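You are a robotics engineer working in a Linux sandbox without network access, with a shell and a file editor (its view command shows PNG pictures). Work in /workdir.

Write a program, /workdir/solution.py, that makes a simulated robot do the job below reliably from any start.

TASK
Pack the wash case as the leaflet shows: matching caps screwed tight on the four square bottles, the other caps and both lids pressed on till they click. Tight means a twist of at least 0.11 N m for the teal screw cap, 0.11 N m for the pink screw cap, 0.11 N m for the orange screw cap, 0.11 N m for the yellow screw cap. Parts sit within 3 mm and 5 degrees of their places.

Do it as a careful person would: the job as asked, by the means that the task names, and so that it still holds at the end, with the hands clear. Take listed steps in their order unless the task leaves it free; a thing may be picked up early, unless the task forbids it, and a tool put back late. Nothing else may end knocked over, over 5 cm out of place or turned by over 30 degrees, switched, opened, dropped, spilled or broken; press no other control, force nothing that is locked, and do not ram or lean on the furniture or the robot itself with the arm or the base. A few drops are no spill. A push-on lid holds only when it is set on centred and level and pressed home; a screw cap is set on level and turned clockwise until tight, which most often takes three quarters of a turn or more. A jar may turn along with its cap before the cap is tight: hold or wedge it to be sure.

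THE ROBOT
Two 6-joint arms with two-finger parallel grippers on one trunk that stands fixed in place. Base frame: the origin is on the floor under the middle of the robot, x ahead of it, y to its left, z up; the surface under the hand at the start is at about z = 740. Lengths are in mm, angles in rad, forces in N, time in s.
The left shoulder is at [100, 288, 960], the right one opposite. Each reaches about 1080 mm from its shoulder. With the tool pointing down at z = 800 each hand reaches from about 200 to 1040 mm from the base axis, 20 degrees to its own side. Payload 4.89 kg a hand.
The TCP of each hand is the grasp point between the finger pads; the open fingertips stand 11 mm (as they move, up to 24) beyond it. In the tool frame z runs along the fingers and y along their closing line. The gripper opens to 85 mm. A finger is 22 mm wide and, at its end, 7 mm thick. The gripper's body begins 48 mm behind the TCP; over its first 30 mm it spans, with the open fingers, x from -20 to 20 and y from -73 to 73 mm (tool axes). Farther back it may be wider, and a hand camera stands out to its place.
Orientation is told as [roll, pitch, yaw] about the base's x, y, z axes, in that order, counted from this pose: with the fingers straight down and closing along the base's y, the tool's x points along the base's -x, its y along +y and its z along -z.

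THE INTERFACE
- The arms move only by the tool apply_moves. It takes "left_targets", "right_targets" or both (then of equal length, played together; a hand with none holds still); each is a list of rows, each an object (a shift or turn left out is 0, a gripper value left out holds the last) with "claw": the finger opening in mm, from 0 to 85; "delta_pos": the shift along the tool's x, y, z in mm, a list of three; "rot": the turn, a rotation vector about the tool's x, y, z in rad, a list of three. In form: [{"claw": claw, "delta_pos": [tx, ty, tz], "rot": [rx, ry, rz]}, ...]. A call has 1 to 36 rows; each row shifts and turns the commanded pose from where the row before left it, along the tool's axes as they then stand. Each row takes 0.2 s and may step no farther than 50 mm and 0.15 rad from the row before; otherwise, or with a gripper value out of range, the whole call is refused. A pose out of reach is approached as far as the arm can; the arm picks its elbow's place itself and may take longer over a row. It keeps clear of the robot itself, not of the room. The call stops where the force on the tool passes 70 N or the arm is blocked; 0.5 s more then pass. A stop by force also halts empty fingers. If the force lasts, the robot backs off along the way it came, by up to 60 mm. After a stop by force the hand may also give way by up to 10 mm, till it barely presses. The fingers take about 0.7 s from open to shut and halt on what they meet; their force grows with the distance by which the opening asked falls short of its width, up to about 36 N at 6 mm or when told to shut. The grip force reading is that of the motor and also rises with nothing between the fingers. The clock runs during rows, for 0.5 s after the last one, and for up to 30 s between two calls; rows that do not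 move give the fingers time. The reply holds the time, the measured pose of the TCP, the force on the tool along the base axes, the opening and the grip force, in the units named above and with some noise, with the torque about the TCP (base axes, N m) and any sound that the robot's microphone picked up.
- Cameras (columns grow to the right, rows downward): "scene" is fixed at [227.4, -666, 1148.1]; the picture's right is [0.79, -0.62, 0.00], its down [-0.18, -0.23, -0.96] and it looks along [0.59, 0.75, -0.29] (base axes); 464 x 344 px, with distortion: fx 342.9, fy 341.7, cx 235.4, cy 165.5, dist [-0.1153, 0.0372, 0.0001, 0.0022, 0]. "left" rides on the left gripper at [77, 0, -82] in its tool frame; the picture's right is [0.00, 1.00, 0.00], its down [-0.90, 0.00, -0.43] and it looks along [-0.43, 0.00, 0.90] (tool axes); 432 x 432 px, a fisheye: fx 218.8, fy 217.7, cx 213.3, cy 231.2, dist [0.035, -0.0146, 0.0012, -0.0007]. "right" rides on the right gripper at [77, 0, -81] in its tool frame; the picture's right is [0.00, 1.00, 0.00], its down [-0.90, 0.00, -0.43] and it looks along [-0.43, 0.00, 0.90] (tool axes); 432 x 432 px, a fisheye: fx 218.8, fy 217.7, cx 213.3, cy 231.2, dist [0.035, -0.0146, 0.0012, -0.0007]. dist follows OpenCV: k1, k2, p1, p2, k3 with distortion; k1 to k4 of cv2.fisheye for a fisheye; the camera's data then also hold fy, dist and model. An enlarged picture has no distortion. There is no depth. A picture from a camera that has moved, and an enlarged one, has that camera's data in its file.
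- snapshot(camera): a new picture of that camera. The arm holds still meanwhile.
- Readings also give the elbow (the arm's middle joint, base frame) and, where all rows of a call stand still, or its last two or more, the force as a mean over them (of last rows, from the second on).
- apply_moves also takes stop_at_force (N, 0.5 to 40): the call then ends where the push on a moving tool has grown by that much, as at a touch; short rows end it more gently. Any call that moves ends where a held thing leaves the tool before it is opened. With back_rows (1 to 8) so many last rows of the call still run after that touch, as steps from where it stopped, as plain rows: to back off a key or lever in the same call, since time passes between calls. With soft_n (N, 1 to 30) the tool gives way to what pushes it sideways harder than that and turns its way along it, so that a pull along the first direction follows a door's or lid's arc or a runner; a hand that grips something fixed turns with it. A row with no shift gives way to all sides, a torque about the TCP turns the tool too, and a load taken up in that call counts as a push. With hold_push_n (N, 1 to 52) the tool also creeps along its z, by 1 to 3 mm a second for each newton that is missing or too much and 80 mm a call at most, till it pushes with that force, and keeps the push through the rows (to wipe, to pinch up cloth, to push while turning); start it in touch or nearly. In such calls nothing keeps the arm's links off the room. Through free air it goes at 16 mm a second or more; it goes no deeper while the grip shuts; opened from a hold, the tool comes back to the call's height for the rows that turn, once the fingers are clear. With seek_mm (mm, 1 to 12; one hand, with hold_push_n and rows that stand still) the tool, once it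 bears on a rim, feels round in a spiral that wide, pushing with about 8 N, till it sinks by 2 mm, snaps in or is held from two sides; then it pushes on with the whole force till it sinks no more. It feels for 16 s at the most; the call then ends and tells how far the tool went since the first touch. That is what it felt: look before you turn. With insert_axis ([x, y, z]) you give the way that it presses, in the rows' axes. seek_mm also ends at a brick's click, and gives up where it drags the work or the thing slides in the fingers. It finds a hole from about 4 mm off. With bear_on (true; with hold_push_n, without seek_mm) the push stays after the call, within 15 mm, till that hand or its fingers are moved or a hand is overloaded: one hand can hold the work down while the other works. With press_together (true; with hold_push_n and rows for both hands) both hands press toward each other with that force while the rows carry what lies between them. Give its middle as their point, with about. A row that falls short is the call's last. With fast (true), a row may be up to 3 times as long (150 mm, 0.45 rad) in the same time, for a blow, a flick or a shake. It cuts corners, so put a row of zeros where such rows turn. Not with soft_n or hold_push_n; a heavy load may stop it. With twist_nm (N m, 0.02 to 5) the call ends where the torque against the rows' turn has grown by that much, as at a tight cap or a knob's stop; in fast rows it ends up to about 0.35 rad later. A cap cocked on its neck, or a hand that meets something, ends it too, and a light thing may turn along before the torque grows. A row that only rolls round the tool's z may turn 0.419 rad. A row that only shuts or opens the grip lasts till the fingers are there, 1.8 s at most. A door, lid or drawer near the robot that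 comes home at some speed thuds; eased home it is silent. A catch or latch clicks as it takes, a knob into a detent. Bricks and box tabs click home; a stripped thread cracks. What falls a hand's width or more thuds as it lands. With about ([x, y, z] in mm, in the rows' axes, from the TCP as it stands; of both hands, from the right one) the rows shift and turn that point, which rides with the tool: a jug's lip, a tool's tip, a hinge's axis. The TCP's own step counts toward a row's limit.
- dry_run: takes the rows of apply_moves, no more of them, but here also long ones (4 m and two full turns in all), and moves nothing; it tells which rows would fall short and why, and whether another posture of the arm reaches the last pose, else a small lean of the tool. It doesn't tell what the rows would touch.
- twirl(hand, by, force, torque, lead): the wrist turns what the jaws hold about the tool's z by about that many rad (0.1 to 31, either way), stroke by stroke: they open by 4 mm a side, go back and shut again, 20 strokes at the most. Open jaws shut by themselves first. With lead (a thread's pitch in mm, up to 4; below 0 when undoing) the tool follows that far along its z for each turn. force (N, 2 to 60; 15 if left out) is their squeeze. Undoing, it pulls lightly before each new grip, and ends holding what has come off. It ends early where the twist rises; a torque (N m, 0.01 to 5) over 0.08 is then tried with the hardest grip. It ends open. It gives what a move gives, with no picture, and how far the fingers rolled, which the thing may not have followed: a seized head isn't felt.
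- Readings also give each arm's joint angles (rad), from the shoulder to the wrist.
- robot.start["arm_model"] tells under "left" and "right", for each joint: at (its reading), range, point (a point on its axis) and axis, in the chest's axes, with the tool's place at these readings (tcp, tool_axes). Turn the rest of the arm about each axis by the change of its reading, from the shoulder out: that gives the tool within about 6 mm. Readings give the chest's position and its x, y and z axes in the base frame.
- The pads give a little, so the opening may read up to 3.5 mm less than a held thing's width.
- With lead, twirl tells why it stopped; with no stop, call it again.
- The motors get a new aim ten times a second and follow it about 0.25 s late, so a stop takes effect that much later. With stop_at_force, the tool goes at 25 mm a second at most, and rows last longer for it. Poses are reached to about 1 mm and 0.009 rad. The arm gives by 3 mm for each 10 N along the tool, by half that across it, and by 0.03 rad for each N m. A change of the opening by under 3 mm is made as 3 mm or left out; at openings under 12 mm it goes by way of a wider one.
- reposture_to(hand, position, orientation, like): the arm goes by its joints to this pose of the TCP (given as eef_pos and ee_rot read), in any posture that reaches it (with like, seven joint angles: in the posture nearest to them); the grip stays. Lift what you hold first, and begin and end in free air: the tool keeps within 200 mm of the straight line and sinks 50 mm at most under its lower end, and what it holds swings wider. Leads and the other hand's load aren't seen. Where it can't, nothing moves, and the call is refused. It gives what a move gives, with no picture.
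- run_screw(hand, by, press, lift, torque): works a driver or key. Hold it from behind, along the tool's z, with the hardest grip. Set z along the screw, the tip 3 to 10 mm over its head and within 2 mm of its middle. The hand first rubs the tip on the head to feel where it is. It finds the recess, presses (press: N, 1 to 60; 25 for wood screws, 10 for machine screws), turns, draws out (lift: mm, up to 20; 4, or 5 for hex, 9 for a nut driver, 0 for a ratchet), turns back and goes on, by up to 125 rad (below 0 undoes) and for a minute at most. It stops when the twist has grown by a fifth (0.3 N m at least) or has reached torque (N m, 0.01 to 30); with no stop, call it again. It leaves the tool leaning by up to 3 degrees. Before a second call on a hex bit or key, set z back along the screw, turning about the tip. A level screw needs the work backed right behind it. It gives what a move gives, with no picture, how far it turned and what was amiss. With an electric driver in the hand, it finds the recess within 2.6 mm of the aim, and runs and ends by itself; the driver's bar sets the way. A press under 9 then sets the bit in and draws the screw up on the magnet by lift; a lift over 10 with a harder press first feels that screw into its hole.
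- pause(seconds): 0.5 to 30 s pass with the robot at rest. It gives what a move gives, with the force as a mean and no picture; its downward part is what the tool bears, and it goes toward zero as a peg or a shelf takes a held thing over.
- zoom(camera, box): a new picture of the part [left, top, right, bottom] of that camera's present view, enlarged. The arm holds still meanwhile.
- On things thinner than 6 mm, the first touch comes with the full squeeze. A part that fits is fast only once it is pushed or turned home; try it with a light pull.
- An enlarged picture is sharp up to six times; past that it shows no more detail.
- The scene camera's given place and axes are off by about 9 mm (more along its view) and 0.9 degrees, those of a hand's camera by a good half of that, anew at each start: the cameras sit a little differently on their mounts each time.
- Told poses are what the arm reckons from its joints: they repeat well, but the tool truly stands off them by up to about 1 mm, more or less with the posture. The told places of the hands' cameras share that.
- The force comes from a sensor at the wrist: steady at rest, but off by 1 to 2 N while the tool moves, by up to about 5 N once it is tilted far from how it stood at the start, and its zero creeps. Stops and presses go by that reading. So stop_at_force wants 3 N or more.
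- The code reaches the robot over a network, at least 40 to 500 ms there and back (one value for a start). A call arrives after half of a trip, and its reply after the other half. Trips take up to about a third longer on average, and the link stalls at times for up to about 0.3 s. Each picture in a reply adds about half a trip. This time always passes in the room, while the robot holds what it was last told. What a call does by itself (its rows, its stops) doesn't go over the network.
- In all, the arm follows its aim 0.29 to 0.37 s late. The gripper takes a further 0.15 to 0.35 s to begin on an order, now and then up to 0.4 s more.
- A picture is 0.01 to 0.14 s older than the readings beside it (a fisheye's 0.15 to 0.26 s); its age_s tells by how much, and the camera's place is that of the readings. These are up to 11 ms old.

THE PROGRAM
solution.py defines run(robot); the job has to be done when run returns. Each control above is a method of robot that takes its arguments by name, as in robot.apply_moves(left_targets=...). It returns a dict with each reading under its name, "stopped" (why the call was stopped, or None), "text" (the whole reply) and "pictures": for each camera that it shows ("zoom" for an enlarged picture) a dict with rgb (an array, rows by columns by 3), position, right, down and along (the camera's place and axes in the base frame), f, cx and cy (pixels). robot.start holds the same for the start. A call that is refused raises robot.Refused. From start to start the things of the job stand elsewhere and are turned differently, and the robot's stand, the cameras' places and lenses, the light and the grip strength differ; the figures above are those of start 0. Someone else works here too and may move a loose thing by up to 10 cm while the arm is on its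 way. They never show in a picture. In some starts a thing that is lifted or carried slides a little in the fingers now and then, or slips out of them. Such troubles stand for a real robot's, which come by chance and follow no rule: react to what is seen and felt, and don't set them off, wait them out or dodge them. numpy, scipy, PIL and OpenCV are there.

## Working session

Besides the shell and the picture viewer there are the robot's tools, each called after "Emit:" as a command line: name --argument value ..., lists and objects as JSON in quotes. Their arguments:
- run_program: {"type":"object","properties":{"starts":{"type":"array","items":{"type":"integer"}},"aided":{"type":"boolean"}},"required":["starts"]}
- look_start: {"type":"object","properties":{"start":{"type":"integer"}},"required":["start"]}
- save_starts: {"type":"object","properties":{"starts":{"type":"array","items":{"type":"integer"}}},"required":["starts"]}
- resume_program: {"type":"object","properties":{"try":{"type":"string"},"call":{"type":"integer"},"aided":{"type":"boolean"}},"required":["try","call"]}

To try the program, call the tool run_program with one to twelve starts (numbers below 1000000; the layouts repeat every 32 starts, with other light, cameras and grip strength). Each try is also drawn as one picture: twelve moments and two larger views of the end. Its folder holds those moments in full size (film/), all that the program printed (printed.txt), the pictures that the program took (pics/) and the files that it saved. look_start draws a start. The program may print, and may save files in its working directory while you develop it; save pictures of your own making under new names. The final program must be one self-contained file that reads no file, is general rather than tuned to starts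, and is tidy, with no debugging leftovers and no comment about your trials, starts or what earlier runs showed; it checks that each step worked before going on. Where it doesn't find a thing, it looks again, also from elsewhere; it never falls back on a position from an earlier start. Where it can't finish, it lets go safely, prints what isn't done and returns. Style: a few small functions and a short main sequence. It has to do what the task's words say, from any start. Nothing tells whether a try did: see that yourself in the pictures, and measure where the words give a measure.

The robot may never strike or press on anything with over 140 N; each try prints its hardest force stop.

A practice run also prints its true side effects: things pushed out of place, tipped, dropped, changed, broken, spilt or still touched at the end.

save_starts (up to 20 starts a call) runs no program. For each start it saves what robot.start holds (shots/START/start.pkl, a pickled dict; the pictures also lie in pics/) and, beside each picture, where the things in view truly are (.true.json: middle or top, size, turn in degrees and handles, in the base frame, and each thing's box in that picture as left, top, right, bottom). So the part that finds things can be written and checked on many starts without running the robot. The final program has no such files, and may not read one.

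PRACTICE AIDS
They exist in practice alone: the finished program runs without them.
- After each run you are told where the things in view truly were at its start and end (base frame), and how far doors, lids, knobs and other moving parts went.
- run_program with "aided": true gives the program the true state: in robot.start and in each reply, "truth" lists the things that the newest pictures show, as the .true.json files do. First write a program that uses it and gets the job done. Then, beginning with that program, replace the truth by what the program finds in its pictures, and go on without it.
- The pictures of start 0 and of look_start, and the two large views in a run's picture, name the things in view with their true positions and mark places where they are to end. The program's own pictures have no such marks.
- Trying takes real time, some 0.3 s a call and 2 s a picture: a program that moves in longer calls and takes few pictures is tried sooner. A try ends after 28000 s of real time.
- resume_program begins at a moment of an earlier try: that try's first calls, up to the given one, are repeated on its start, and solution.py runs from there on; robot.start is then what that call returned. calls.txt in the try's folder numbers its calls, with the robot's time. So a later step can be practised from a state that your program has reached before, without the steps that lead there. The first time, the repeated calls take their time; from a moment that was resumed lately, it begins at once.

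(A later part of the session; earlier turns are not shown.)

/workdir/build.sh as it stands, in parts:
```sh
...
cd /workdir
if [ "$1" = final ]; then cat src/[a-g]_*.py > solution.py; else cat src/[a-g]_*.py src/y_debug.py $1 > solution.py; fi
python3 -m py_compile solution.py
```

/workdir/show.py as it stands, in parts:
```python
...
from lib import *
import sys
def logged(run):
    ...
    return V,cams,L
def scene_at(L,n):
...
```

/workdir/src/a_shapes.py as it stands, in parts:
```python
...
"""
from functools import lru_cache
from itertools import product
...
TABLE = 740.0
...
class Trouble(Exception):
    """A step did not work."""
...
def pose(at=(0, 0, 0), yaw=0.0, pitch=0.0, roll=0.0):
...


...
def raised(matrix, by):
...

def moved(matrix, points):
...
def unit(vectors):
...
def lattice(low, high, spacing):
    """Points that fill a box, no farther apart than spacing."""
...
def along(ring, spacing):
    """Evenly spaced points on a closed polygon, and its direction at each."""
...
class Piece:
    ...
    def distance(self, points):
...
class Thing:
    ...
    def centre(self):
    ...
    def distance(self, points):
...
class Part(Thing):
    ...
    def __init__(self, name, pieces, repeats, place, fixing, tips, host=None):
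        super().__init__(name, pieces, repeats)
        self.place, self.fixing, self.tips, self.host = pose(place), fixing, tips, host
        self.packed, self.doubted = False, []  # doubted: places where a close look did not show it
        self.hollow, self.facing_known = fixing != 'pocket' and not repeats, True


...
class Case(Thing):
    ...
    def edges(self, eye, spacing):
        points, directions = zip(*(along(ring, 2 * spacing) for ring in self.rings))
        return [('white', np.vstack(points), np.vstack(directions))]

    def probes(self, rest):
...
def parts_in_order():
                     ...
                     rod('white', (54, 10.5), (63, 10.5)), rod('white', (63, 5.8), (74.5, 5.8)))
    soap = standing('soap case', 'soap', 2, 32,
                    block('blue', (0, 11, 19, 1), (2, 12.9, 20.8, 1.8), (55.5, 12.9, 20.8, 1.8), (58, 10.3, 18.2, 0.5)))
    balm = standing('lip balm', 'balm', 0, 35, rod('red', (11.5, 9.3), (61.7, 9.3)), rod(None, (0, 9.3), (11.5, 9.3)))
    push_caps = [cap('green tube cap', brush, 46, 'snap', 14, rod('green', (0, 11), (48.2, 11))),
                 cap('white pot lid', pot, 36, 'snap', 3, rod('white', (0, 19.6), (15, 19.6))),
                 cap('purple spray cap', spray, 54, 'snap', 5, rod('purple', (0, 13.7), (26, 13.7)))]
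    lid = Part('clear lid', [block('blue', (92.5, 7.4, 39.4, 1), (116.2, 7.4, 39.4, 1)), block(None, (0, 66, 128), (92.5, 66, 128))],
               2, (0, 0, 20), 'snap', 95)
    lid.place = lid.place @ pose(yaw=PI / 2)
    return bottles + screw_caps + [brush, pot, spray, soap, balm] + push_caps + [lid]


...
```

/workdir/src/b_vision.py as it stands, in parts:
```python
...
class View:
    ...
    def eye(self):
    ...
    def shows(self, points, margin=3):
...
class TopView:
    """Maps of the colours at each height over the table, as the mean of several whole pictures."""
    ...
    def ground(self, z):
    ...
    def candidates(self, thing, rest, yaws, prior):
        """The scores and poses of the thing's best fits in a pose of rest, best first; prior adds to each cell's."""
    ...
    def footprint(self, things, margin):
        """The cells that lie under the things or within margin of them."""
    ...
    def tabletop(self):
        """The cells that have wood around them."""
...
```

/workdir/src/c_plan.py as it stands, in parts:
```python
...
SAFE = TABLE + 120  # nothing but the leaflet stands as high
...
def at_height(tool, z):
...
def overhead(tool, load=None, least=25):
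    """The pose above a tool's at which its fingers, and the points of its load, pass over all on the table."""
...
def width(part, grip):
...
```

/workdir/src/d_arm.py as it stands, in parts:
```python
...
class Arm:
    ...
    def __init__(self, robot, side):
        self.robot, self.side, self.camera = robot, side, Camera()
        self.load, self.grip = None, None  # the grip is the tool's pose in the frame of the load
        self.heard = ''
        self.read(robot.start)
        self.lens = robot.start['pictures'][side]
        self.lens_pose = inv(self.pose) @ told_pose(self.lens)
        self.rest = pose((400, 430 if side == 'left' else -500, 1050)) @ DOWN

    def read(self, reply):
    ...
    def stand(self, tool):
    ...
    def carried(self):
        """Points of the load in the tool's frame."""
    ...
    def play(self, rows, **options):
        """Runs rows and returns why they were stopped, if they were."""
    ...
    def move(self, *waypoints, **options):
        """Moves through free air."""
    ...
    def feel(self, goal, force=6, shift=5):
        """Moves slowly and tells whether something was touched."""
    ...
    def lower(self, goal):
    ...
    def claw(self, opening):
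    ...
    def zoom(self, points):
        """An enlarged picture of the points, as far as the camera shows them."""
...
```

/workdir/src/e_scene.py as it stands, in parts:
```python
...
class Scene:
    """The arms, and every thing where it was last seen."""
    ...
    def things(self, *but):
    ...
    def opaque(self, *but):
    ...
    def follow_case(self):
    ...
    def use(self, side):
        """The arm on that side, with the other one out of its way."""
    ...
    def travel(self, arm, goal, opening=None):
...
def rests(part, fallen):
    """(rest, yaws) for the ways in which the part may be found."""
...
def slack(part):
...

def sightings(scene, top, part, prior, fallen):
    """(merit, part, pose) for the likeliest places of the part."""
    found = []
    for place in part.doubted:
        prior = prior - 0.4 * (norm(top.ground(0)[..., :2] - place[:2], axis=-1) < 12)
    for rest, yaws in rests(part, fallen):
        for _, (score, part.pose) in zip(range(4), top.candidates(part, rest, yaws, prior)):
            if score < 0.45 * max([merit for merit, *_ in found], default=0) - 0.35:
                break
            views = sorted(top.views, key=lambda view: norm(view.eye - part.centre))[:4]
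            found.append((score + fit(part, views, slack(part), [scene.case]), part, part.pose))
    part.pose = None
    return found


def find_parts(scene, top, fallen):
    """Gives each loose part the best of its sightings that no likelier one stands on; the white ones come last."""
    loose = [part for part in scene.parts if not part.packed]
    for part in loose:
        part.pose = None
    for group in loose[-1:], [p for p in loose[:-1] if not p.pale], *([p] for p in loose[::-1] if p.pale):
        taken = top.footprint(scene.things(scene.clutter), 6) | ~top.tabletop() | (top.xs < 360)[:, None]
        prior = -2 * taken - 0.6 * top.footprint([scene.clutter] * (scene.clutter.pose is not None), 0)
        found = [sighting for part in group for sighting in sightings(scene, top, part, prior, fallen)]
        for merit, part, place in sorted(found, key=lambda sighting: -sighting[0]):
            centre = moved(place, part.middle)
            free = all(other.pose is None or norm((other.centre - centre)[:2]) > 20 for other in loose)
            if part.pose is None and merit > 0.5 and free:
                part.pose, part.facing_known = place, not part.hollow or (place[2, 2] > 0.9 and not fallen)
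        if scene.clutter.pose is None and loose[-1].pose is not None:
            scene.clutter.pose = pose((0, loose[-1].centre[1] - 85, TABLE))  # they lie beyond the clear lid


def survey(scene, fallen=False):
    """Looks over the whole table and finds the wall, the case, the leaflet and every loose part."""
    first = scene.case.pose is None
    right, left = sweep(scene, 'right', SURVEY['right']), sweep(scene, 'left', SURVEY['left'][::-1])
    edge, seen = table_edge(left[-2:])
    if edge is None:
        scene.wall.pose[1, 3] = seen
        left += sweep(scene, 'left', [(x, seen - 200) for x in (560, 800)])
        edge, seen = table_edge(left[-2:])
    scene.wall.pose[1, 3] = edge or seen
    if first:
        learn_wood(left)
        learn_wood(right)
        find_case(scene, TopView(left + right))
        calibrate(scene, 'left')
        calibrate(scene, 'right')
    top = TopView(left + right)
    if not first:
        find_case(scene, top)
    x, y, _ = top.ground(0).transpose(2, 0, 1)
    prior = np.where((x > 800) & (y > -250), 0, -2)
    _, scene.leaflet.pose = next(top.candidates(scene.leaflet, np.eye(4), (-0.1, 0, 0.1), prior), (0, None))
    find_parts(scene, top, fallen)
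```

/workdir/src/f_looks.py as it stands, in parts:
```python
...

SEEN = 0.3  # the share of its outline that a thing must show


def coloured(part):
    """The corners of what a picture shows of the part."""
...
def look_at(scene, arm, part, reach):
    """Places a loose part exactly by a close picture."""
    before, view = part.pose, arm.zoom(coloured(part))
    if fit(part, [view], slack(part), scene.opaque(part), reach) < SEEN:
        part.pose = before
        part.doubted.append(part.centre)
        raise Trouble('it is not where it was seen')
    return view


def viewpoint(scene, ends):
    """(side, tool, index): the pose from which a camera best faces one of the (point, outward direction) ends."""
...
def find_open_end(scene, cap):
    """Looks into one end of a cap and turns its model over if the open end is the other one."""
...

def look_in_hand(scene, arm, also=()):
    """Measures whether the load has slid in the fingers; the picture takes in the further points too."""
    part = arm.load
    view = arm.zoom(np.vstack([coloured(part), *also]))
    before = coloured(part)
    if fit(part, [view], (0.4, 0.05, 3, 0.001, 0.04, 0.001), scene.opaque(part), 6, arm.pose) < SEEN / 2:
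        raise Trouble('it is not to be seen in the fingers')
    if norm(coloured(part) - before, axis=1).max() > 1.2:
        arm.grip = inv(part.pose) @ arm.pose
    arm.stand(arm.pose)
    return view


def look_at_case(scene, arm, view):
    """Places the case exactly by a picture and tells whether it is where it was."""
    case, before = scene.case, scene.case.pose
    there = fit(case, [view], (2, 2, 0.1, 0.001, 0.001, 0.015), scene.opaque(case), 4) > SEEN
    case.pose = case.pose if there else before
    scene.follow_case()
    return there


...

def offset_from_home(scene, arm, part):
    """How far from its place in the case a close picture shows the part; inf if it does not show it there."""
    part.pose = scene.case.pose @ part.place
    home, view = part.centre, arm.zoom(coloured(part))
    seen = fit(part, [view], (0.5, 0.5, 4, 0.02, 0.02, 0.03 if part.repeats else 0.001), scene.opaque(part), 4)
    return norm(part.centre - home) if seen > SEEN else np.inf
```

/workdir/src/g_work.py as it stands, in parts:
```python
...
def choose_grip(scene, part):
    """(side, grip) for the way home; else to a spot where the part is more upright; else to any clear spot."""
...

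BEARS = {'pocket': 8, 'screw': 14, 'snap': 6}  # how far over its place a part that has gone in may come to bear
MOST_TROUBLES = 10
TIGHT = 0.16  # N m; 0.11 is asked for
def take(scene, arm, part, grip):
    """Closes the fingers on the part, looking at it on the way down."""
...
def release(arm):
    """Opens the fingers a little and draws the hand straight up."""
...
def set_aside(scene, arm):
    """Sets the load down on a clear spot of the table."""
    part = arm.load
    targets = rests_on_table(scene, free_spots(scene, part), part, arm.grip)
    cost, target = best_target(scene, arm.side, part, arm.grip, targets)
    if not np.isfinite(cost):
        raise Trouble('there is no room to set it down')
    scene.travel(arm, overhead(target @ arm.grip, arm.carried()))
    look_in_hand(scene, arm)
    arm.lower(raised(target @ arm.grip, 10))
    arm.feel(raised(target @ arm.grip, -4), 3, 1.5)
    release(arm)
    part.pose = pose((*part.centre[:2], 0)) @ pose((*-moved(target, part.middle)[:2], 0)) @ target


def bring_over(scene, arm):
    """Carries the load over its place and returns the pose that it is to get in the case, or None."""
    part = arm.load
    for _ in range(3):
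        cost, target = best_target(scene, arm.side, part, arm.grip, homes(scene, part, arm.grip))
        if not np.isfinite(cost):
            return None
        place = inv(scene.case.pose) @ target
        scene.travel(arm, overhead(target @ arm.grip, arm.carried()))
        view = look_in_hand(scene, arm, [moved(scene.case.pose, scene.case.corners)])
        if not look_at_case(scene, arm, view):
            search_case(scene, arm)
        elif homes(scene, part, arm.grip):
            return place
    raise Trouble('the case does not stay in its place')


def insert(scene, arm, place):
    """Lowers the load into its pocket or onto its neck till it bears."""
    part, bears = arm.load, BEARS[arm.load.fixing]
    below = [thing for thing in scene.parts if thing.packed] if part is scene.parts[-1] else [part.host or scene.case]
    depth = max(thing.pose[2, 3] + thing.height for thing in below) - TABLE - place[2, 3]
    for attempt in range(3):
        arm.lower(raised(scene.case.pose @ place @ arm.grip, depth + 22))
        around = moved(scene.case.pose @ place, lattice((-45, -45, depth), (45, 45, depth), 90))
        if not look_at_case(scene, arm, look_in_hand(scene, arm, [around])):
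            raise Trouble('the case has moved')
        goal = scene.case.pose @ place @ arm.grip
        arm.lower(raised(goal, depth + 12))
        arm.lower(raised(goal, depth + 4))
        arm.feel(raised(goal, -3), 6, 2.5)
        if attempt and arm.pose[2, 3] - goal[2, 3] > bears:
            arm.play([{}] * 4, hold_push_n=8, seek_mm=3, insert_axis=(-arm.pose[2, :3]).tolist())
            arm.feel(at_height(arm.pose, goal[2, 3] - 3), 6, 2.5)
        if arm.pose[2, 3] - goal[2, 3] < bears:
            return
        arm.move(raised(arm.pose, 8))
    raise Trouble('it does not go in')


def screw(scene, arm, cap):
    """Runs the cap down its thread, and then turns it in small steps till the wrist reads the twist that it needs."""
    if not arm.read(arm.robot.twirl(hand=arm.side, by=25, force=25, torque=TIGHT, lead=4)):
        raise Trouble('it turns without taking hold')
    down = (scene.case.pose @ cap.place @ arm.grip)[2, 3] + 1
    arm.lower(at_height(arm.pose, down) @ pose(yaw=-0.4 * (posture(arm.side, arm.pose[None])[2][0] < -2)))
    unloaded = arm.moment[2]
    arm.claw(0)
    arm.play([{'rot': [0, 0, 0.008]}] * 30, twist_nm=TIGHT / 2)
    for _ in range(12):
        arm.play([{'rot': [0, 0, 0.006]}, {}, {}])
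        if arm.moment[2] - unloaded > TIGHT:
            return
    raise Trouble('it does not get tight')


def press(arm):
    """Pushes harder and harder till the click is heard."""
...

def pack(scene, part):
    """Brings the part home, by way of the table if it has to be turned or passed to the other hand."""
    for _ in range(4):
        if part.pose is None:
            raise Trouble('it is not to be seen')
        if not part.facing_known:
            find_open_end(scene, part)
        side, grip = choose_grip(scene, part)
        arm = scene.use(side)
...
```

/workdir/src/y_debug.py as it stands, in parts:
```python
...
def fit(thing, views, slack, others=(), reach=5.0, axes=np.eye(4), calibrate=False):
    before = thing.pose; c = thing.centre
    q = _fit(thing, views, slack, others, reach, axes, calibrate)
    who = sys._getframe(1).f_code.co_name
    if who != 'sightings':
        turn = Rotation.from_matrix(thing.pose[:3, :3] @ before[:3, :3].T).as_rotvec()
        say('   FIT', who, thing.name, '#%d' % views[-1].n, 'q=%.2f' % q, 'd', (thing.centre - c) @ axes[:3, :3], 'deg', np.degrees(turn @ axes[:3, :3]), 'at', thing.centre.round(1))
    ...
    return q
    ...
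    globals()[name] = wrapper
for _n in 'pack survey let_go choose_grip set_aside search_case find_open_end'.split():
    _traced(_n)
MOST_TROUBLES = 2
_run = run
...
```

View /workdir/runs/016_start100/film.png

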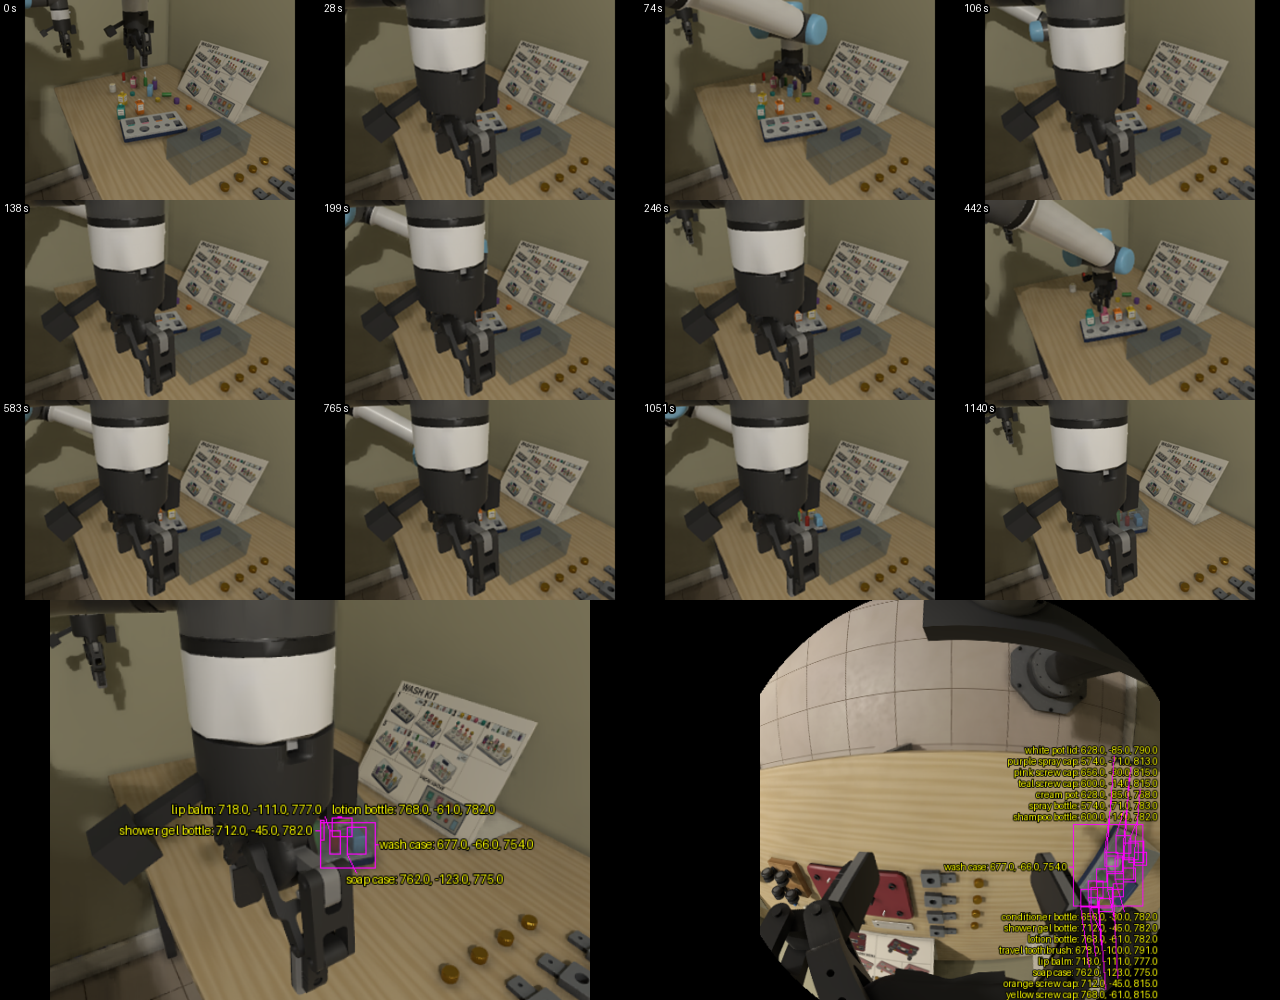

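```bash
cd /workdir && grep found runs/016_start26/log.txt | tail -1 | cut -c1-700; awk '/== pack soap/{p=1} p{print}' runs/016_start100/log.txt | grep -v look_at_case | sed 's/stopped in row.*//; s/ deg \[/ [/; s/FIT //' | cut -c6-150; grep -E "screw>|>screw" runs/016_start100/log.txt | cut -c6-190 | head -9;  grep -E "insert" runs/016_start100/log.txt | sed -n '9,14p' | cut -c6-260
```

```text
 318    found [('teal screw cap', [685, 215, 749]), ('pink screw cap', [749, 330, 749]), ('orange screw cap', [638, 240, 749]), ('yellow screw cap', [851, 391, 749]), ('toothbrush', [596, 151, 751]), ('cream pot', [450, 121, 762]), ('spray bottle', [770, 180, 777]), ('soap case', [583, 404, 769]), ('lip balm', [751, 425, 771]), ('green tube cap', [577, 142, 751]), ('white pot lid', [789, 98, 747]), ('purple spray cap', [837, -44, 753]), ('clear lid', [648, -276, 798])] case [580.89 -13.36 753.91]
== pack soap case
 - choose_grip soap case
   grip left [ 0.    0.   56.29] fingers [ 0.  0. -1.] yaw [ 0.89 -0.    0.  ]
   look_at soap case #93 q=1.00 d [ 0.69 -0.1  -0.01] [ 0.    0.01 -1.1 ] at [818.1 200.9 769. ]
   look_at soap case #94 q=1.00 d [ 0.11 -0.26 -0.03] [0.01 0.   0.03] at [818.2 200.6 769. ]
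   look_at_grip soap case #95 q=1.00 d [ 0.06  0.07 -0.01] [-0.    0.   -0.03] at [818.5 200.4 768.9]
   look_in_hand soap case #96 q=0.91 d [-0.13  0.    0.44] [ 0.   -0.04 -0.  ] at [ 757.5 -126.7  889. ]
   look_in_hand soap case #97 q=0.96 d [-0.19  0.03  0.2 ] [0.   0.85 0.01] at [ 760.3 -124.1  818.8]
   insert>feel t=850.1 l [ 761.9 -124.1  802.4] w 26.1 F [ 0.9  0.8 -0.3] Mz 0.01 | 
   offset_from_home soap case #98 q=0.90 d [ 0.51 -0.13  0.74] [0.28 0.42 0.06] at [ 760.7 -124.8  775.7]
== pack lip balm
 - choose_grip lip balm
   grip left [ 1.9  -3.29 61.69] fingers [-0.13  0.22 -0.97] yaw [-1.05  0.26 -0.  ]
   look_at lip balm #99 q=0.85 d [1.17 0.08 0.01] [-0.  0. -0.] at [769.4 436.5 770.9]
   look_at lip balm #100 q=0.83 d [ 0.11 -0.08  0.01] [-0.01 -0.    0.  ] at [769.5 436.4 770.9]
   look_at_grip lip balm #101 q=0.64 d [-0.61 -0.03 -0.  ] [ 0.01 -0.01  0.  ] at [769.2 436.9 770.9]
   look_in_hand lip balm #102 q=0.98 d [-0.01 -0.01 -0.29] [ 0.   -1.08  0.  ] at [ 717.9 -112.3  892.7]
   look_in_hand lip balm #103 q=0.97 d [ 0.13 -0.03 -0.48] [ 0.   -1.38  0.  ] at [ 717.  -112.4  820.9]
   insert>feel t=885.2 l [ 719.6 -108.5  807.4] w 18.7 F [-0.5  0.7  4.5] Mz 0.0 | 
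   offset_from_home lip balm #104 q=0.56 d [-0.19  0.2  -0.51] [-0.19 -0.89  0.  ] at [ 716.7 -112.6  776.4]
== pack green tube cap
 - find_open_end green tube cap
   look_at green tube cap #105 q=0.97 d [ 1.4  -0.52  0.01] [-0.   -0.    0.07] at [885.4 141.5 751. ]
   hollow 0.0 0.12
 - choose_grip green tube cap
   grip left [16.12  0.   39.12] fingers [-0.71 -0.   -0.71] yaw [-0.5  -0.79 -0.  ]
   look_at green tube cap #106 q=1.00 d [-0.25  0.32  0.03] [-0.   -0.    0.02] at [885.2 141.8 751. ]
   look_at green tube cap #107 q=0.75 d [ 0.42 -0.65  0.04] [-0.   -0.01 -0.12] at [885.6 141.2 751.1]
   look_at_grip green tube cap #108 q=0.85 d [ 0.41 -0.04 -0.02] [0.   0.03 0.03] at [886.2 141.4 751.1]
 - set_aside
   look_in_hand green tube cap #109 q=0.96 d [ 0.1  -0.07 -1.22] [-0.03 -1.   -0.03] at [780.3 258.6 885.3]
   set_aside>feel t=922.8 l [780.1 244.9 778.3] w 22.2 F [ 0.5  1.1 -2.3] Mz 0.08 | 
 - choose_grip green tube cap
   grip left [ 0.    0.   38.62] fingers [ 0.  0. -1.] yaw [-0.  0.  0.]
   look_at green tube cap #110 q=0.96 d [-1.24  0.93  0.01] [ 0. -0. -0.] at [779.  261.5 764.1]
   look_at green tube cap #111 q=1.00 d [ 0.18 -0.24  0.02] [ 0.01 -0.    0.  ] at [779.2 261.2 764.1]
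   look_at_grip green tube cap #112 q=0.87 d [ 0.19 -0.03  0.  ] [-0.01  0.   -0.  ] at [779.4 261.6 764.1]
   look_in_hand green tube cap #113 q=0.98 d [ 0.   -0.    0.03] [ 0.   -0.15 -0.  ] at [ 677.6 -101.9  884.3]
   look_in_hand green tube cap #114 q=0.93 d [ 0.07 -0.02 -0.16] [ 0.    0.17 -0.  ] at [ 677.  -100.6  882.3]
   insert>feel t=958.3 l [ 677.  -101.1  832.7] w 22.2 F [ 0.8  0.8 -0.1] Mz 0.01 | 
   _run_code>press t=960.6 l [ 677.7 -101.5  832.5] w 22.2 F [-0.3  2.  11.6] Mz 0.02 | 
   _run_code>press t=963.0 l [ 677.8 -101.2  831. ] w 22.2 F [-2.5  2.7 19.5] Mz 0.03 | heard: snap
   offset_from_home green tube cap #115 q=0.98 d [-0.36 -0.04  1.13] [-0.38 -0.56  0.  ] at [ 676.7 -100.8  817.3]
== pack white pot lid
 - choose_grip white pot lid
   grip left [ 0.    0.   25.95] fingers [ 0.  0. -1.] yaw [-0.26 -0.    0.  ]
   look_at white pot lid #116 q=0.83 d [ 0.38  0.2  -0.02] [ 0.01  0.   -0.  ] at [730.7 147.9 747.5]
   look_at white pot lid #117 q=0.82 d [-0.07  0.18 -0.03] [ 0.01  0.01 -0.  ] at [730.6 148.  747.4]
   look_at_grip white pot lid #118 q=0.55 d [ 0.47 -0.05 -0.  ] [ 0.    0.01 -0.  ] at [731.  147.8 747.4]
   look_in_hand white pot lid #119 q=0.55 d [ 0.05 -0.01  0.33] [ 0.    0.42 -0.  ] at [626.3 -86.7 866.5]
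   look_in_hand white pot lid #120 q=0.47 d [ 0.03 -0.01  0.07] [ 0.    0.26 -0.  ] at [626.7 -86.6 819.8]
   insert>feel t=995.8 l [627.1 -87.1 809.7] w 38.6 F [ 0.   0.7 -0.3] Mz 0.02 | 
   _run_code>press t=998.1 l [627.5 -87.4 809.4] w 38.6 F [-0.5  1.  10.5] Mz 0.01 | 
   _run_code>press t=1000.4 l [627.6 -87.6 808.5] w 38.6 F [-4.8  3.8 21. ] Mz 0.03 | heard: snap
   offset_from_home white pot lid #121 q=0.61 d [ 0.29 -1.04 -0.6 ] [ 1.1   1.74 -0.  ] at [627.2 -87.8 789.1]
== pack purple spray cap
 - choose_grip purple spray cap
   grip left [-3.18  1.83 31.19] fingers [ 0.22 -0.13 -0.97] yaw [ 2.62  0.26 -0.  ]
   look_at purple spray cap #122 q=0.93 d [ 0.38 -0.6   0.  ] [ 0.  0. -0.] at [887.4  55.7 753. ]
   look_at purple spray cap #123 q=0.97 d [ 0.41 -0.11  0.  ] [ 0.    0.01 -0.  ] at [887.8  55.6 753. ]
   look_at_grip purple spray cap #124 q=0.56 d [-0.19  0.05 -0.  ] [-0.  0. -0.] at [888.1  55.8 753. ]
 - set_aside
   look_in_hand purple spray cap #125 q=0.58 d [-0.18  0.05  0.07] [-0.   -0.95 -0.  ] at [779.6 140.6 872.1]
   set_aside>feel t=1037.2 l [783.7 143.5 771.4] w 28.1 F [0.4 0.9 0.2] Mz 0.03 | 
 - choose_grip purple spray cap
   grip left [ 0.    0.   29.18] fingers [ 0.  0. -1.] yaw [-0.26  0.    0.  ]
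   look_at purple spray cap #126 q=0.87 d [-1.05  1.32  0.  ] [-0. -0.  0.] at [779.4 141.3 753. ]
   look_at purple spray cap #127 q=0.94 d [-0.14 -0.01 -0.03] [-0.01 -0.    0.  ] at [779.3 141.3 753. ]
   look_at_grip purple spray cap #128 q=0.60 d [ 0.12 -0.02 -0.  ] [ 0. -0.  0.] at [779.3 140.9 753. ]
   look_in_hand purple spray cap #129 q=0.87 d [-0.1  -0.    0.31] [ 0.   -0.44  0.  ] at [572.5 -70.9 872.6]
   look_in_hand purple spray cap #130 q=0.80 d [-0.15 -0.01  0.37] [ 0.   -0.56  0.  ] at [572.5 -71.3 856. ]
   insert>feel t=1068.3 l [572.6 -71.8 836.9] w 27.7 F [-0.1  0.8 -0.9] Mz 0.01 | 
   insert>move t=1069.7 l [571.  -72.1 845. ] w 27.7 F [-0.1  0.8 -2. ] Mz -0.01 | 
   look_in_hand purple spray cap #131 q=0.76 d [-0.04 -0.01  0.29] [ 0.   -0.58  0.  ] at [571.5 -71.1 855.9]
   insert>feel t=1077.8 l [572.3 -71.2 836.6] w 27.7 F [ 0.2  1.1 -1.2] Mz 0.02 | 
   _run_code>insert t=1080.3 l [571.9 -71.4 830.6] w 27.7 F [0.4 0.9 0. ] Mz 0.0 | the left tool went since the first touch: [-0.1, 0.2, -5.5] 
   insert>feel t=1081.6 l [572.1 -71.5 830.6] w 27.7 F [0.4 1.1 0.3] Mz 0.0 | 
   _run_code>press t=1083.9 l [572.6 -71.7 830.3] w 27.7 F [-0.1  1.6 11.7] Mz 0.01 | 
   _run_code>press t=1086.2 l [573.1 -71.8 829.3] w 27.7 F [-2.6  3.5 19.8] Mz 0.0 | heard: snap
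   offset_from_home purple spray cap #132 q=0.90 d [ 1.49 -0.08  0.89] [-0.13 -0.02  0.  ] at [572.7 -71.1 814.1]
== pack clear lid
 - choose_grip clear lid
   grip right [  0.    0.  119.8] fingers [ 0.  0. -1.] yaw [-0.02 -0.   -0.  ]
   look_at clear lid #133 q=0.92 d [-1.11 -0.15  0.01] [-0.    0.    0.04] at [ 748.3 -315.7  798.1]
   look_at clear lid #134 q=0.92 d [-0.02  0.28  0.  ] [-0.    0.    0.07] at [ 748.3 -315.4  798.1]
   look_at_grip clear lid #135 q=0.92 d [ 0.17  0.01 -0.  ] [-0.01  0.01  0.01] at [ 748.4 -314.9  798.1]
   look_in_hand clear lid #136 q=0.96 d [0.03 0.   0.58] [ 0.   0.5 -0. ] at [673.3 -67.  917.4]
   look_in_hand clear lid #137 q=0.94 d [ 0.17 -0.01  0.36] [-0.01  0.47 -0.  ] at [675.5 -67.1 920.2]
   insert>feel t=1124.1 r [677.1 -67.  879.2] w 16.0 F [-0.6  0.5  0.9] Mz 0.02 | 
   _run_code>press t=1126.4 r [677.1 -66.9 879.1] w 16.0 F [-1.9 -0.4  8.6] Mz 0.02 | 
   _run_code>press t=1128.7 r [677.3 -66.9 879. ] w 16.0 F [-3.8 -1.1 16.9] Mz 0.0 | 
   _run_code>press t=1131.1 r [676.8 -66.9 877.7] w 16.0 F [-8.7 -3.6 28. ] Mz -0.01 | heard: snap
   offset_from_home clear lid #138 q=0.90 d [-0.31  0.19 -2.22] [-0.02  0.48  0.41] at [675.4 -66.3 816. ]
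 - let_go
END
   _run_code>screw t=334.3 l [600.7 -14.3 835.4] w 38.6 F [ 0.5  0.7 -1.2] Mz 0.01 | fingers rolled: 12.514 strokes: 7 stopped: the twist at the wrist rose to the torque asked for
   screw>claw t=337.1 l [600.7 -14.5 834.4] w 25.7 F [-0.3  0.7  0.4] Mz 0.01 | 
   _run_code>screw t=339.7 l [600.7 -14.4 834.4] w 25.7 F [ 0.7  0.2 -0.5] Mz 0.03 | stopped in row 11 (left hand): the torque grew by the amount asked; the commanded pose is now the me
   _run_code>screw t=341.1 l [600.7 -14.4 834.4] w 25.7 F [ 0.6  0.4 -0.9] Mz 0.02 | 
   _run_code>screw t=342.4 l [600.7 -14.4 834.4] w 25.7 F [ 0.6  0.7 -0.9] Mz 0.2 | 
   _run_code>screw t=441.8 r [657.4 -30.7 838.8] w 38.2 F [0.4 0.8 0.3] Mz 0.01 | fingers rolled: 14.05 strokes: 7 stopped: the twist at the wrist rose to the torque asked for
   screw>claw t=444.4 r [657.4 -30.7 834.6] w 25.7 F [0.6 0.6 0.7] Mz 0.01 | 
   _run_code>screw t=446.8 r [657.1 -30.7 834.6] w 25.7 F [0.  1.  0.5] Mz 0.08 | stopped in row 9 (right hand): the torque grew by the amount asked; the commanded pose is now the measu
   _run_code>screw t=448.1 r [657.  -30.7 834.6] w 25.7 F [0.  0.6 0.2] Mz 0.19 | 
   insert>feel t=732.2 l [ 677.  -101.7  797. ] w 21.4 F [ 1.1  1.5 -0.1] Mz 0.02 | stopped in row 14 (left hand): the force on the tool changed by as much as was asked; the commanded pose now lies on the row's line, as far along as the tool got
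   insert>feel t=768.0 l [626.8 -85.9 793.7] w 37.1 F [ 0.1  1.2 -0.5] Mz 0.02 | stopped in row 14 (left hand): the force on the tool changed by as much as was asked; the commanded pose now lies on the row's line, as far along as the tool got
   insert>feel t=799.4 l [569.8 -72.5 822. ] w 28.1 F [ 0.4  0.8 -0.4] Mz 0.02 | stopped in row 5 (left hand): the force on the tool changed by as much as was asked; the commanded pose now lies on the row's line, as far along as the tool got
   insert>move t=800.7 l [569.9 -72.4 830. ] w 28.1 F [ 0.4  0.6 -2. ] Mz -0.02 | 
   insert>feel t=807.0 l [569.7 -72.  822.1] w 28.1 F [ 0.9  0.6 -0.5] Mz 0.02 | stopped in row 5 (left hand): the force on the tool changed by as much as was asked; the commanded pose now lies on the row's line, as far along as the tool got
   _run_code>insert t=812.9 l [573.4 -70.6 800.2] w 28.1 F [ 0.1  1.1 -1. ] Mz 0.02 | the left tool went since the first touch: [3.7, 1.2, -21.9] stopped in row 4 (left hand): it sank and bears again, or is held from two sides; the commanded pose is now t
```

```bash
cd /workdir && grep -E "look_at_case" runs/016_start100/log.txt | sed 's/.*wash case//' | sed -n '15,26p'; python3 show.py 016_start100 89 90 92 77 78 84
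```

```text
 #71 q=0.96 d [ 0.08 -0.2  -0.01] deg [ 0.   -0.   -0.17] at [676.1 -67.4 754. ]
 #72 q=0.92 d [-0.17  0.31 -0.01] deg [0.   0.   0.04] at [676.  -67.1 754. ]
 #77 q=0.95 d [-0.36 -0.17 -0.  ] deg [ 0.    0.   -0.02] at [675.6 -67.2 754. ]
 #78 q=0.95 d [ 0.51 -0.21  0.01] deg [ 0.   -0.01 -0.01] at [676.1 -67.4 754. ]
 #83 q=0.97 d [-0.17  0.29 -0.01] deg [ 0.    0.   -0.02] at [676.  -67.1 754. ]
 #84 q=0.92 d [ 0.12 -0.32  0.01] deg [-0.   -0.   -0.03] at [676.1 -67.5 754. ]
 #89 q=0.91 d [-0.66 -0.15  0.01] deg [-0.   -0.   -0.04] at [675.4 -67.6 754. ]
 #90 q=0.63 d [-2.01 -0.55  0.01] deg [0.   0.   0.08] at [673.4 -68.2 754. ]
 #91 q=0.65 d [-0.11  0.18  0.01] deg [0. 0. 0.] at [673.3 -68.  754. ]
 #96 q=0.92 d [ 2.56  0.92 -0.  ] deg [-0.   -0.   -0.02] at [675.9 -67.1 754. ]
 #97 q=0.97 d [-0.28 -0.45  0.  ] deg [-0.   -0.    0.01] at [675.6 -67.5 754. ]
 #102 q=0.85 d [ 0.12 -0.29  0.01] deg [ 0.    0.   -0.12] at [675.7 -67.8 754. ]
```

View /workdir/v/a.png

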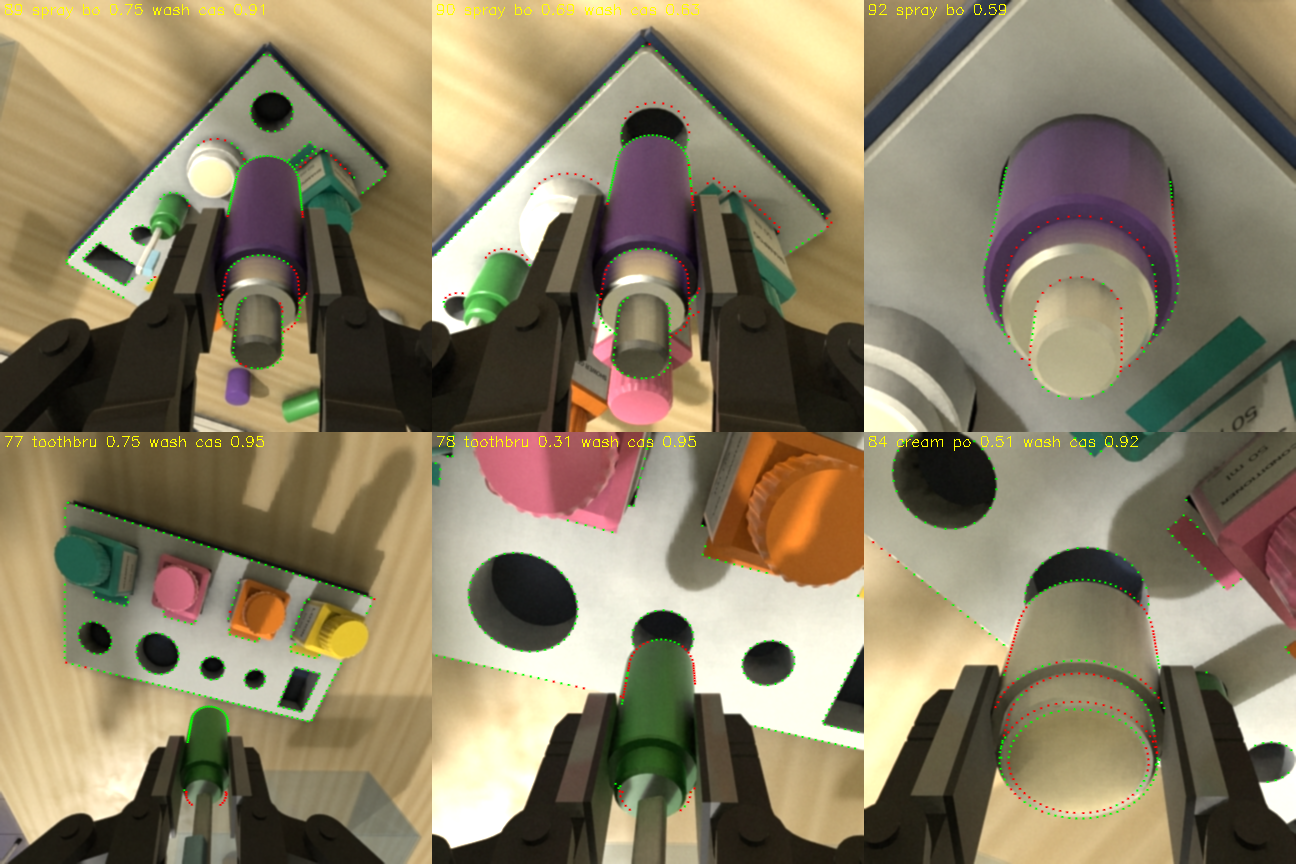

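```bash
cd /workdir && python3 - <<'E'
f='src/a_shapes.py'; s=open(f).read()
s=s.replace('''        points, directions = zip(*(along(ring, 2 * spacing) for ring in self.rings))
        return [('white', np.vstack(points), np.vstack(directions))]
''','''        """The outer edge is left out where the foam's side, of the same white, faces the eye."""
        (points, directions), *holes = (along(ring, 2 * spacing) for ring in self.rings)
        far = (np.cross(directions, (0, 0, 1)) * (eye - points)).sum(1) < 0
        return [('white', *map(np.vstack, zip((points[far], directions[far]), *holes)))]
''')
s=s.replace("2, (0, 0, 20), 'snap', 95)","2, (0, 0, 18), 'snap', 95)")
s=s.replace('''        self.packed, self.doubted = False, []  # doubted: places where a close look did not show it
        self.hollow, self.facing_known = fixing != 'pocket' and not repeats, True
''','''        self.hollow, self.facing_known = host is not None, True
        self.brought = self.fixed = self.packed = False  # carried to the case, made fast there, seen to be right
        self.doubted = []  # places where a close look did not show it
''')
open(f,'w').write(s)

f='src/d_arm.py'; s=open(f).read()
s=s.replace("        self.lens = robot","        self.first, self.lens = self.pose, robot")
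open(f,'w').write(s)

f='src/e_scene.py'; s=open(f).read()
a=s.index("def sightings("); b=s.index("def survey(")
s=s[:a]+'''def sightings(scene, top, part, prior, fallen):
    """(merit, part, pose) for the likeliest places of the part."""
    found = []
    for place in part.doubted:
        prior = prior - 0.4 * (norm(top.ground(0)[..., :2] - place[:2], axis=-1) < 12)
    for rest, yaws in rests(part, fallen):
        for _, (score, part.pose) in zip(range(4), top.candidates(part, rest, yaws, prior)):
            if score < 0.45 * max([merit for merit, *_ in found], default=0) - 0.35:
                break
            found.append((score + agreement(scene, top, part), part, part.pose))
    part.pose = None
    return found


def agreement(scene, top, part):
    """Fits the part to the nearest of the whole pictures and returns the share of its outline seen."""
    views = sorted(top.views, key=lambda view: norm(view.eye - part.centre))[:4]
    return fit(part, views, slack(part), [scene.case])


def stays(scene, top, part):
    """Whether the pictures show the part as it was left."""
    before = part.centre
    return (all(norm(before - place) > 5 for place in part.doubted) and agreement(scene, top, part) > 0.4
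            and norm(part.centre - before) < 5)


def find_parts(scene, top, fallen):
    """Gives each missing part the best of its sightings that no likelier one stands on; the white ones come last."""
    lost = [part for part in scene.parts if not part.packed and (part.pose is None or not stays(scene, top, part))]
    for part in lost:
        part.pose = None
    lid = scene.parts[-1]
    for group in [lid], [p for p in lost if not p.pale and p is not lid], *([p] for p in lost[::-1] if p.pale):
        taken = top.footprint(scene.things(scene.clutter), 6) | ~top.tabletop() | (top.xs < 360)[:, None]
        prior = -2 * taken - 0.6 * top.footprint([scene.clutter] * (scene.clutter.pose is not None), 0)
        found = [sighting for part in group if part in lost for sighting in sightings(scene, top, part, prior, fallen)]
        for merit, part, place in sorted(found, key=lambda sighting: -sighting[0]):
            body = moved(place, part.pieces[0].corners.mean(0))[:2]
            free = all(other.pose is None or other.distance(np.r_[body, TABLE + 12]) > 4 for other in group)
            if part.pose is None and merit > 0.5 and free:
                part.pose, part.facing_known = place, not part.hollow or (place[2, 2] > 0.9 and not fallen)
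        if scene.clutter.pose is None and lid.pose is not None:
            scene.clutter.pose = pose((0, lid.centre[1] - 85, TABLE))  # they lie beyond the clear lid


'''+s[b:]
open(f,'w').write(s)

f='src/f_looks.py'; s=open(f).read()
a=s.index("def look_in_hand("); b=s.index("def look_at_case(")
s=s[:a]+'''def look_in_hand(scene, arm, also=()):
    """Measures whether the load has slid in the fingers; the picture takes in the further points too."""
    part, others = arm.load, scene.opaque(arm.load)
    view = arm.zoom(np.vstack([coloured(part), *also]))
    before, as_it_was = coloured(part), fit(part, [view], [0.001] * 6, others, 1)
    seen = fit(part, [view], (0.5, 0.05, 3, 0.001, 0.05, 0.001), others, 6, arm.pose)
    if seen > as_it_was + 0.1 and norm(coloured(part) - before, axis=1).max() > 1.2:
        arm.grip = inv(part.pose) @ arm.pose
    arm.stand(arm.pose)
    if max(seen, as_it_was) < SEEN / 2:
        raise Trouble('it is not to be seen in the fingers')
    return view


'''+s[b:]
s+='''

def lies_at_home(scene, part):
    """Looks whether a part that was brought to the case before has stayed on its place there."""
    elsewhere, home = part.pose, scene.case.pose @ part.place
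    part.pose = None
    side, tool, _ = viewpoint(scene, [(moved(home, (0, 0, part.height)), unit(np.array([-1, 0, 1.5])))])
    arm = scene.use(side)
    scene.travel(arm, tool, 85)
    there = offset_from_home(scene, arm, part, BEARS[part.fixing]) < BEARS[part.fixing]
    part.pose = part.pose if there else elsewhere
    return there
'''
s=s.replace('''def offset_from_home(scene, arm, part):''','''def offset_from_home(scene, arm, part, reach=4):''').replace("scene.opaque(part), 4)\n    return norm(part.centre","scene.opaque(part), reach)\n    return norm(part.centre")
s=s.replace("SEEN = 0.3  # the share of its outline that a thing must show\n","""SEEN = 0.3  # the share of its outline that a thing must show
BEARS = {'pocket': 8, 'screw': 14, 'snap': 5}  # how far over its place a part that has gone in may come to bear
""")
open(f,'w').write(s)

f='src/g_work.py'; s=open(f).read()
s=s.replace("BEARS = {'pocket': 8, 'screw': 14, 'snap': 6}  # how far over its place a part that has gone in may come to bear\n","")
s=s.replace('''    look_in_hand(scene, arm)
    arm.lower(raised(target @ arm.grip, 10))
    arm.feel(raised(target @ arm.grip, -4), 3, 1.5)
''','''    with suppress(Trouble):
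        look_in_hand(scene, arm)
    if not arm.feel(raised(target @ arm.grip, 8)):
        arm.feel(raised(target @ arm.grip, -4), 3, 1.5)
''')
s=s.replace("    part.pose = pose((*part.centre[:2], 0)) @ pose((*-moved(target, part.middle)[:2], 0)) @ target\n","    part.pose = target\n")
a=s.index("    for attempt in range(3):\n        arm.lower"); b=s.index("def screw(")
s=s[:a]+'''    for _ in range(3):
        arm.lower(raised(scene.case.pose @ place @ arm.grip, depth + 22))
        around = moved(scene.case.pose @ place, lattice((-45, -45, depth), (45, 45, depth), 90))
        if not look_at_case(scene, arm, look_in_hand(scene, arm, [around])):
            raise Trouble('the case has moved')
        goal = scene.case.pose @ place @ arm.grip
        arm.lower(raised(goal, depth + 12))
        arm.lower(raised(goal, depth + 4))
        touched = arm.feel(raised(goal, -4), 6, 2.5)
        if arm.pose[2, 3] - goal[2, 3] > bears:
            arm.play([{}] * 4, hold_push_n=8, seek_mm=3, insert_axis=(-arm.pose[2, :3]).tolist())
            touched = arm.feel(at_height(arm.pose, goal[2, 3] - 4), 6, 2.5)
        if touched and arm.pose[2, 3] - goal[2, 3] < bears:
            return
        arm.move(raised(arm.pose, 4), at_height(arm.pose, goal[2, 3] + depth + 15))
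    raise Trouble('it does not go in')


'''+s[b:]
a=s.index("def pack(")
s=s[:a]+'''def set_in(scene, part):
    """Sets the part on its place, by way of the table if it has to be turned or passed to the other hand."""
    for _ in range(5):
        if part.pose is None:
            raise Trouble('it is not to be seen')
        if not part.facing_known:
            find_open_end(scene, part)
        side, grip = choose_grip(scene, part)
        arm = scene.use(side)
        take(scene, arm, part, grip)
        arm.load, arm.heard, part.brought, part.fixed = part, '', True, False
        arm.move(raised(arm.pose, 10), overhead(arm.pose, arm.carried()))
        place = bring_over(scene, arm)
        if place is not None:
            insert(scene, arm, place)
            arm.load = None
            return arm
        set_aside(scene, arm)
    raise Trouble('no grip on it will do')


def pack(scene, part):
    """Sets the part on its place unless it is there, makes it fast and looks whether it sits right."""
    if part.brought and lies_at_home(scene, part):
        side, grip = choose_grip(scene, part)
        arm = scene.use(side)
        take(scene, arm, part, grip)
    else:
        arm = set_in(scene, part)
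    if part.fixing == 'screw':
        screw(scene, arm, part)
    if part.fixing == 'snap' and not part.fixed:
        press(arm)
    part.fixed = True
    arm.claw(width(part, arm.grip) + 8)
    arm.move(overhead(arm.pose))
    if offset_from_home(scene, arm, part) > 2.8:
        raise Trouble('it does not sit in its place')
    part.packed = True
    scene.follow_case()


def let_go(scene):
    """Sets down what a hand holds and draws both hands up."""
    for arm in scene.arms.values():
        if arm.load:
            arm.move(overhead(arm.pose, arm.carried(), 1))
            set_aside(scene, arm)
        elif arm.pose[2, 3] < SAFE + 20:
            release(arm)


# ---------------------------------------------------------------- the job

def run(robot):
    scene, troubles = Scene(robot), 0
    left = list(scene.parts)
    while left and troubles < MOST_TROUBLES:
        try:
            let_go(scene)
            survey(scene, fallen=troubles > 0)
            while left:
                pack(scene, left[0])
                left.pop(0)
        except (Trouble, robot.Refused) as trouble:
            troubles += 1
            print(f'{left[0].name}: {trouble}')
    with suppress(Trouble, robot.Refused):
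        let_go(scene)
        for arm in scene.arms.values():
            scene.travel(arm, arm.first, 85)
    print('Not done: ' + ', '.join(part.name for part in left) if left else 'The wash case is packed.')
'''
open(f,'w').write(s)
f='src/a_shapes.py'; s=open(f).read()
s=s.replace("from functools","from contextlib import suppress\nfrom functools"); open(f,'w').write(s)
f='src/y_debug.py'; s=open(f).read()
s=s.replace("if who != 'sightings':","if who != 'agreement' or sys._getframe(2).f_code.co_name == 'stays' and q < 0.5:").replace("MOST_TROUBLES = 2","MOST_TROUBLES = 5")
s=s.replace("search_case find_open_end'","search_case find_open_end lies_at_home'")
open(f,'w').write(s)
E
cat > t17.py <<'E'
from show import *
V,cams,L=logged('016_start100')
for n in (89,90,91):
    sc,T=scene_at(L,n); sc.case.pose=L[84]['things']['wash case']; sc.follow_case()
    print(n,fit(sc.case,[V[n]],(2,2,.1,.001,.001,.015),sc.opaque(sc.case),4),sc.case.centre)
for side,ns in (('left',range(10,16)),('right',range(16,22))):
    sc,T=scene_at(L,ns[0]); m=cams[side].mount.copy(); q=fit(sc.case,[V[n] for n in ns],(10,10,.3,.002,.002,.1),reach=4,calibrate=True); d=inv(m)@cams[side].mount
    print(side,q,d[:3,3],1000*Rotation.from_matrix(d[:3,:3]).as_rotvec(),sc.case.centre)
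# negative samples: the part fitted to its still empty place
for n,e in enumerate(L[:-1]):
    if e['fits'] and e['fits'][0][0]=='offset_from_home':
        sc,T=scene_at(L,n); out=[]
        for p in sc.parts[:-1]:
            if p.pose is not None and norm(p.pose[:2,3]-(sc.case.pose@p.place)[:2,3])<5: continue
            if p.host and norm(p.host.pose[:2,3]-(sc.case.pose@p.place)[:2,3])>5: continue
            old=p.pose; p.pose=sc.case.pose@p.place
            if V[n].shows(p.centre[None],40)[0]:
                h=p.centre; q=fit(p,[V[n]],(.5,.5,4,.02,.02,.001),sc.opaque(p),BEARS[p.fixing]); out.append('%s q%.2f d%.0f'%(p.name,q,norm(p.centre-h)))
            p.pose=old
        if out: print(n,out)
V,cams,L=logged('016_start26')
sc,T=scene_at(L,47)
for p in sc.parts[:4]: p.packed=True
sc.parts[4].doubted=[sc.parts[4].centre]; top=TopView(V[48:58]); t0=time.time()
print([(p.name[:7],round(agreement(sc,top,p),2)) for p in sc.parts[5:]])
find_parts(sc,top,True); print(time.time()-t0,[(p.name,p.centre.round()) for p in (sc.parts[4],sc.parts[8],sc.parts[13])])
E
python3 t17.py; ./build.sh
```

```text
89 0.8866477990846763 [675.896 -66.971 753.99 ]
90 0.9411912740556286 [675.758 -67.381 753.988]
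91 0.9087396212047424 [675.896 -67.12  753.989]
left 0.9628756032982826 [ 0.081 -0.07  -0.009] [-0.157 -0.435  0.766] [676.062 -67.051 753.985]
right 0.9696791593789547 [ 0.011 -0.032  0.018] [-0.145 -0.042 -0.12 ] [675.835 -66.537 754.022]
27 ['teal screw cap q0.00 d12']
33 ['pink screw cap q0.00 d13']
39 ['orange screw cap q0.00 d19']
45 ['yellow screw cap q0.00 d12']
79 ['green tube cap q0.21 d1']
85 ['white pot lid q0.21 d5']
92 ['purple spray cap q0.28 d4']
[('pink sc', np.float64(0.94)), ('orange ', np.float64(0.98)), ('yellow ', np.float64(0.94)), ('toothbr', np.float64(0.95)), ('cream p', np.float64(0.26)), ('spray b', np.float64(0.7)), ('soap ca', np.float64(0.97)), ('lip bal', np.float64(0.95)), ('green t', np.float64(0.99)), ('white p', np.float64(0.83)), ('purple ', np.float64(0.91)), ('clear l', np.float64(0.99))]
4.875863790512085 [('teal screw cap', array([685., 215., 749.])), ('toothbrush', array([701., 261., 785.])), ('green tube cap', array([577., 142., 751.]))]
```

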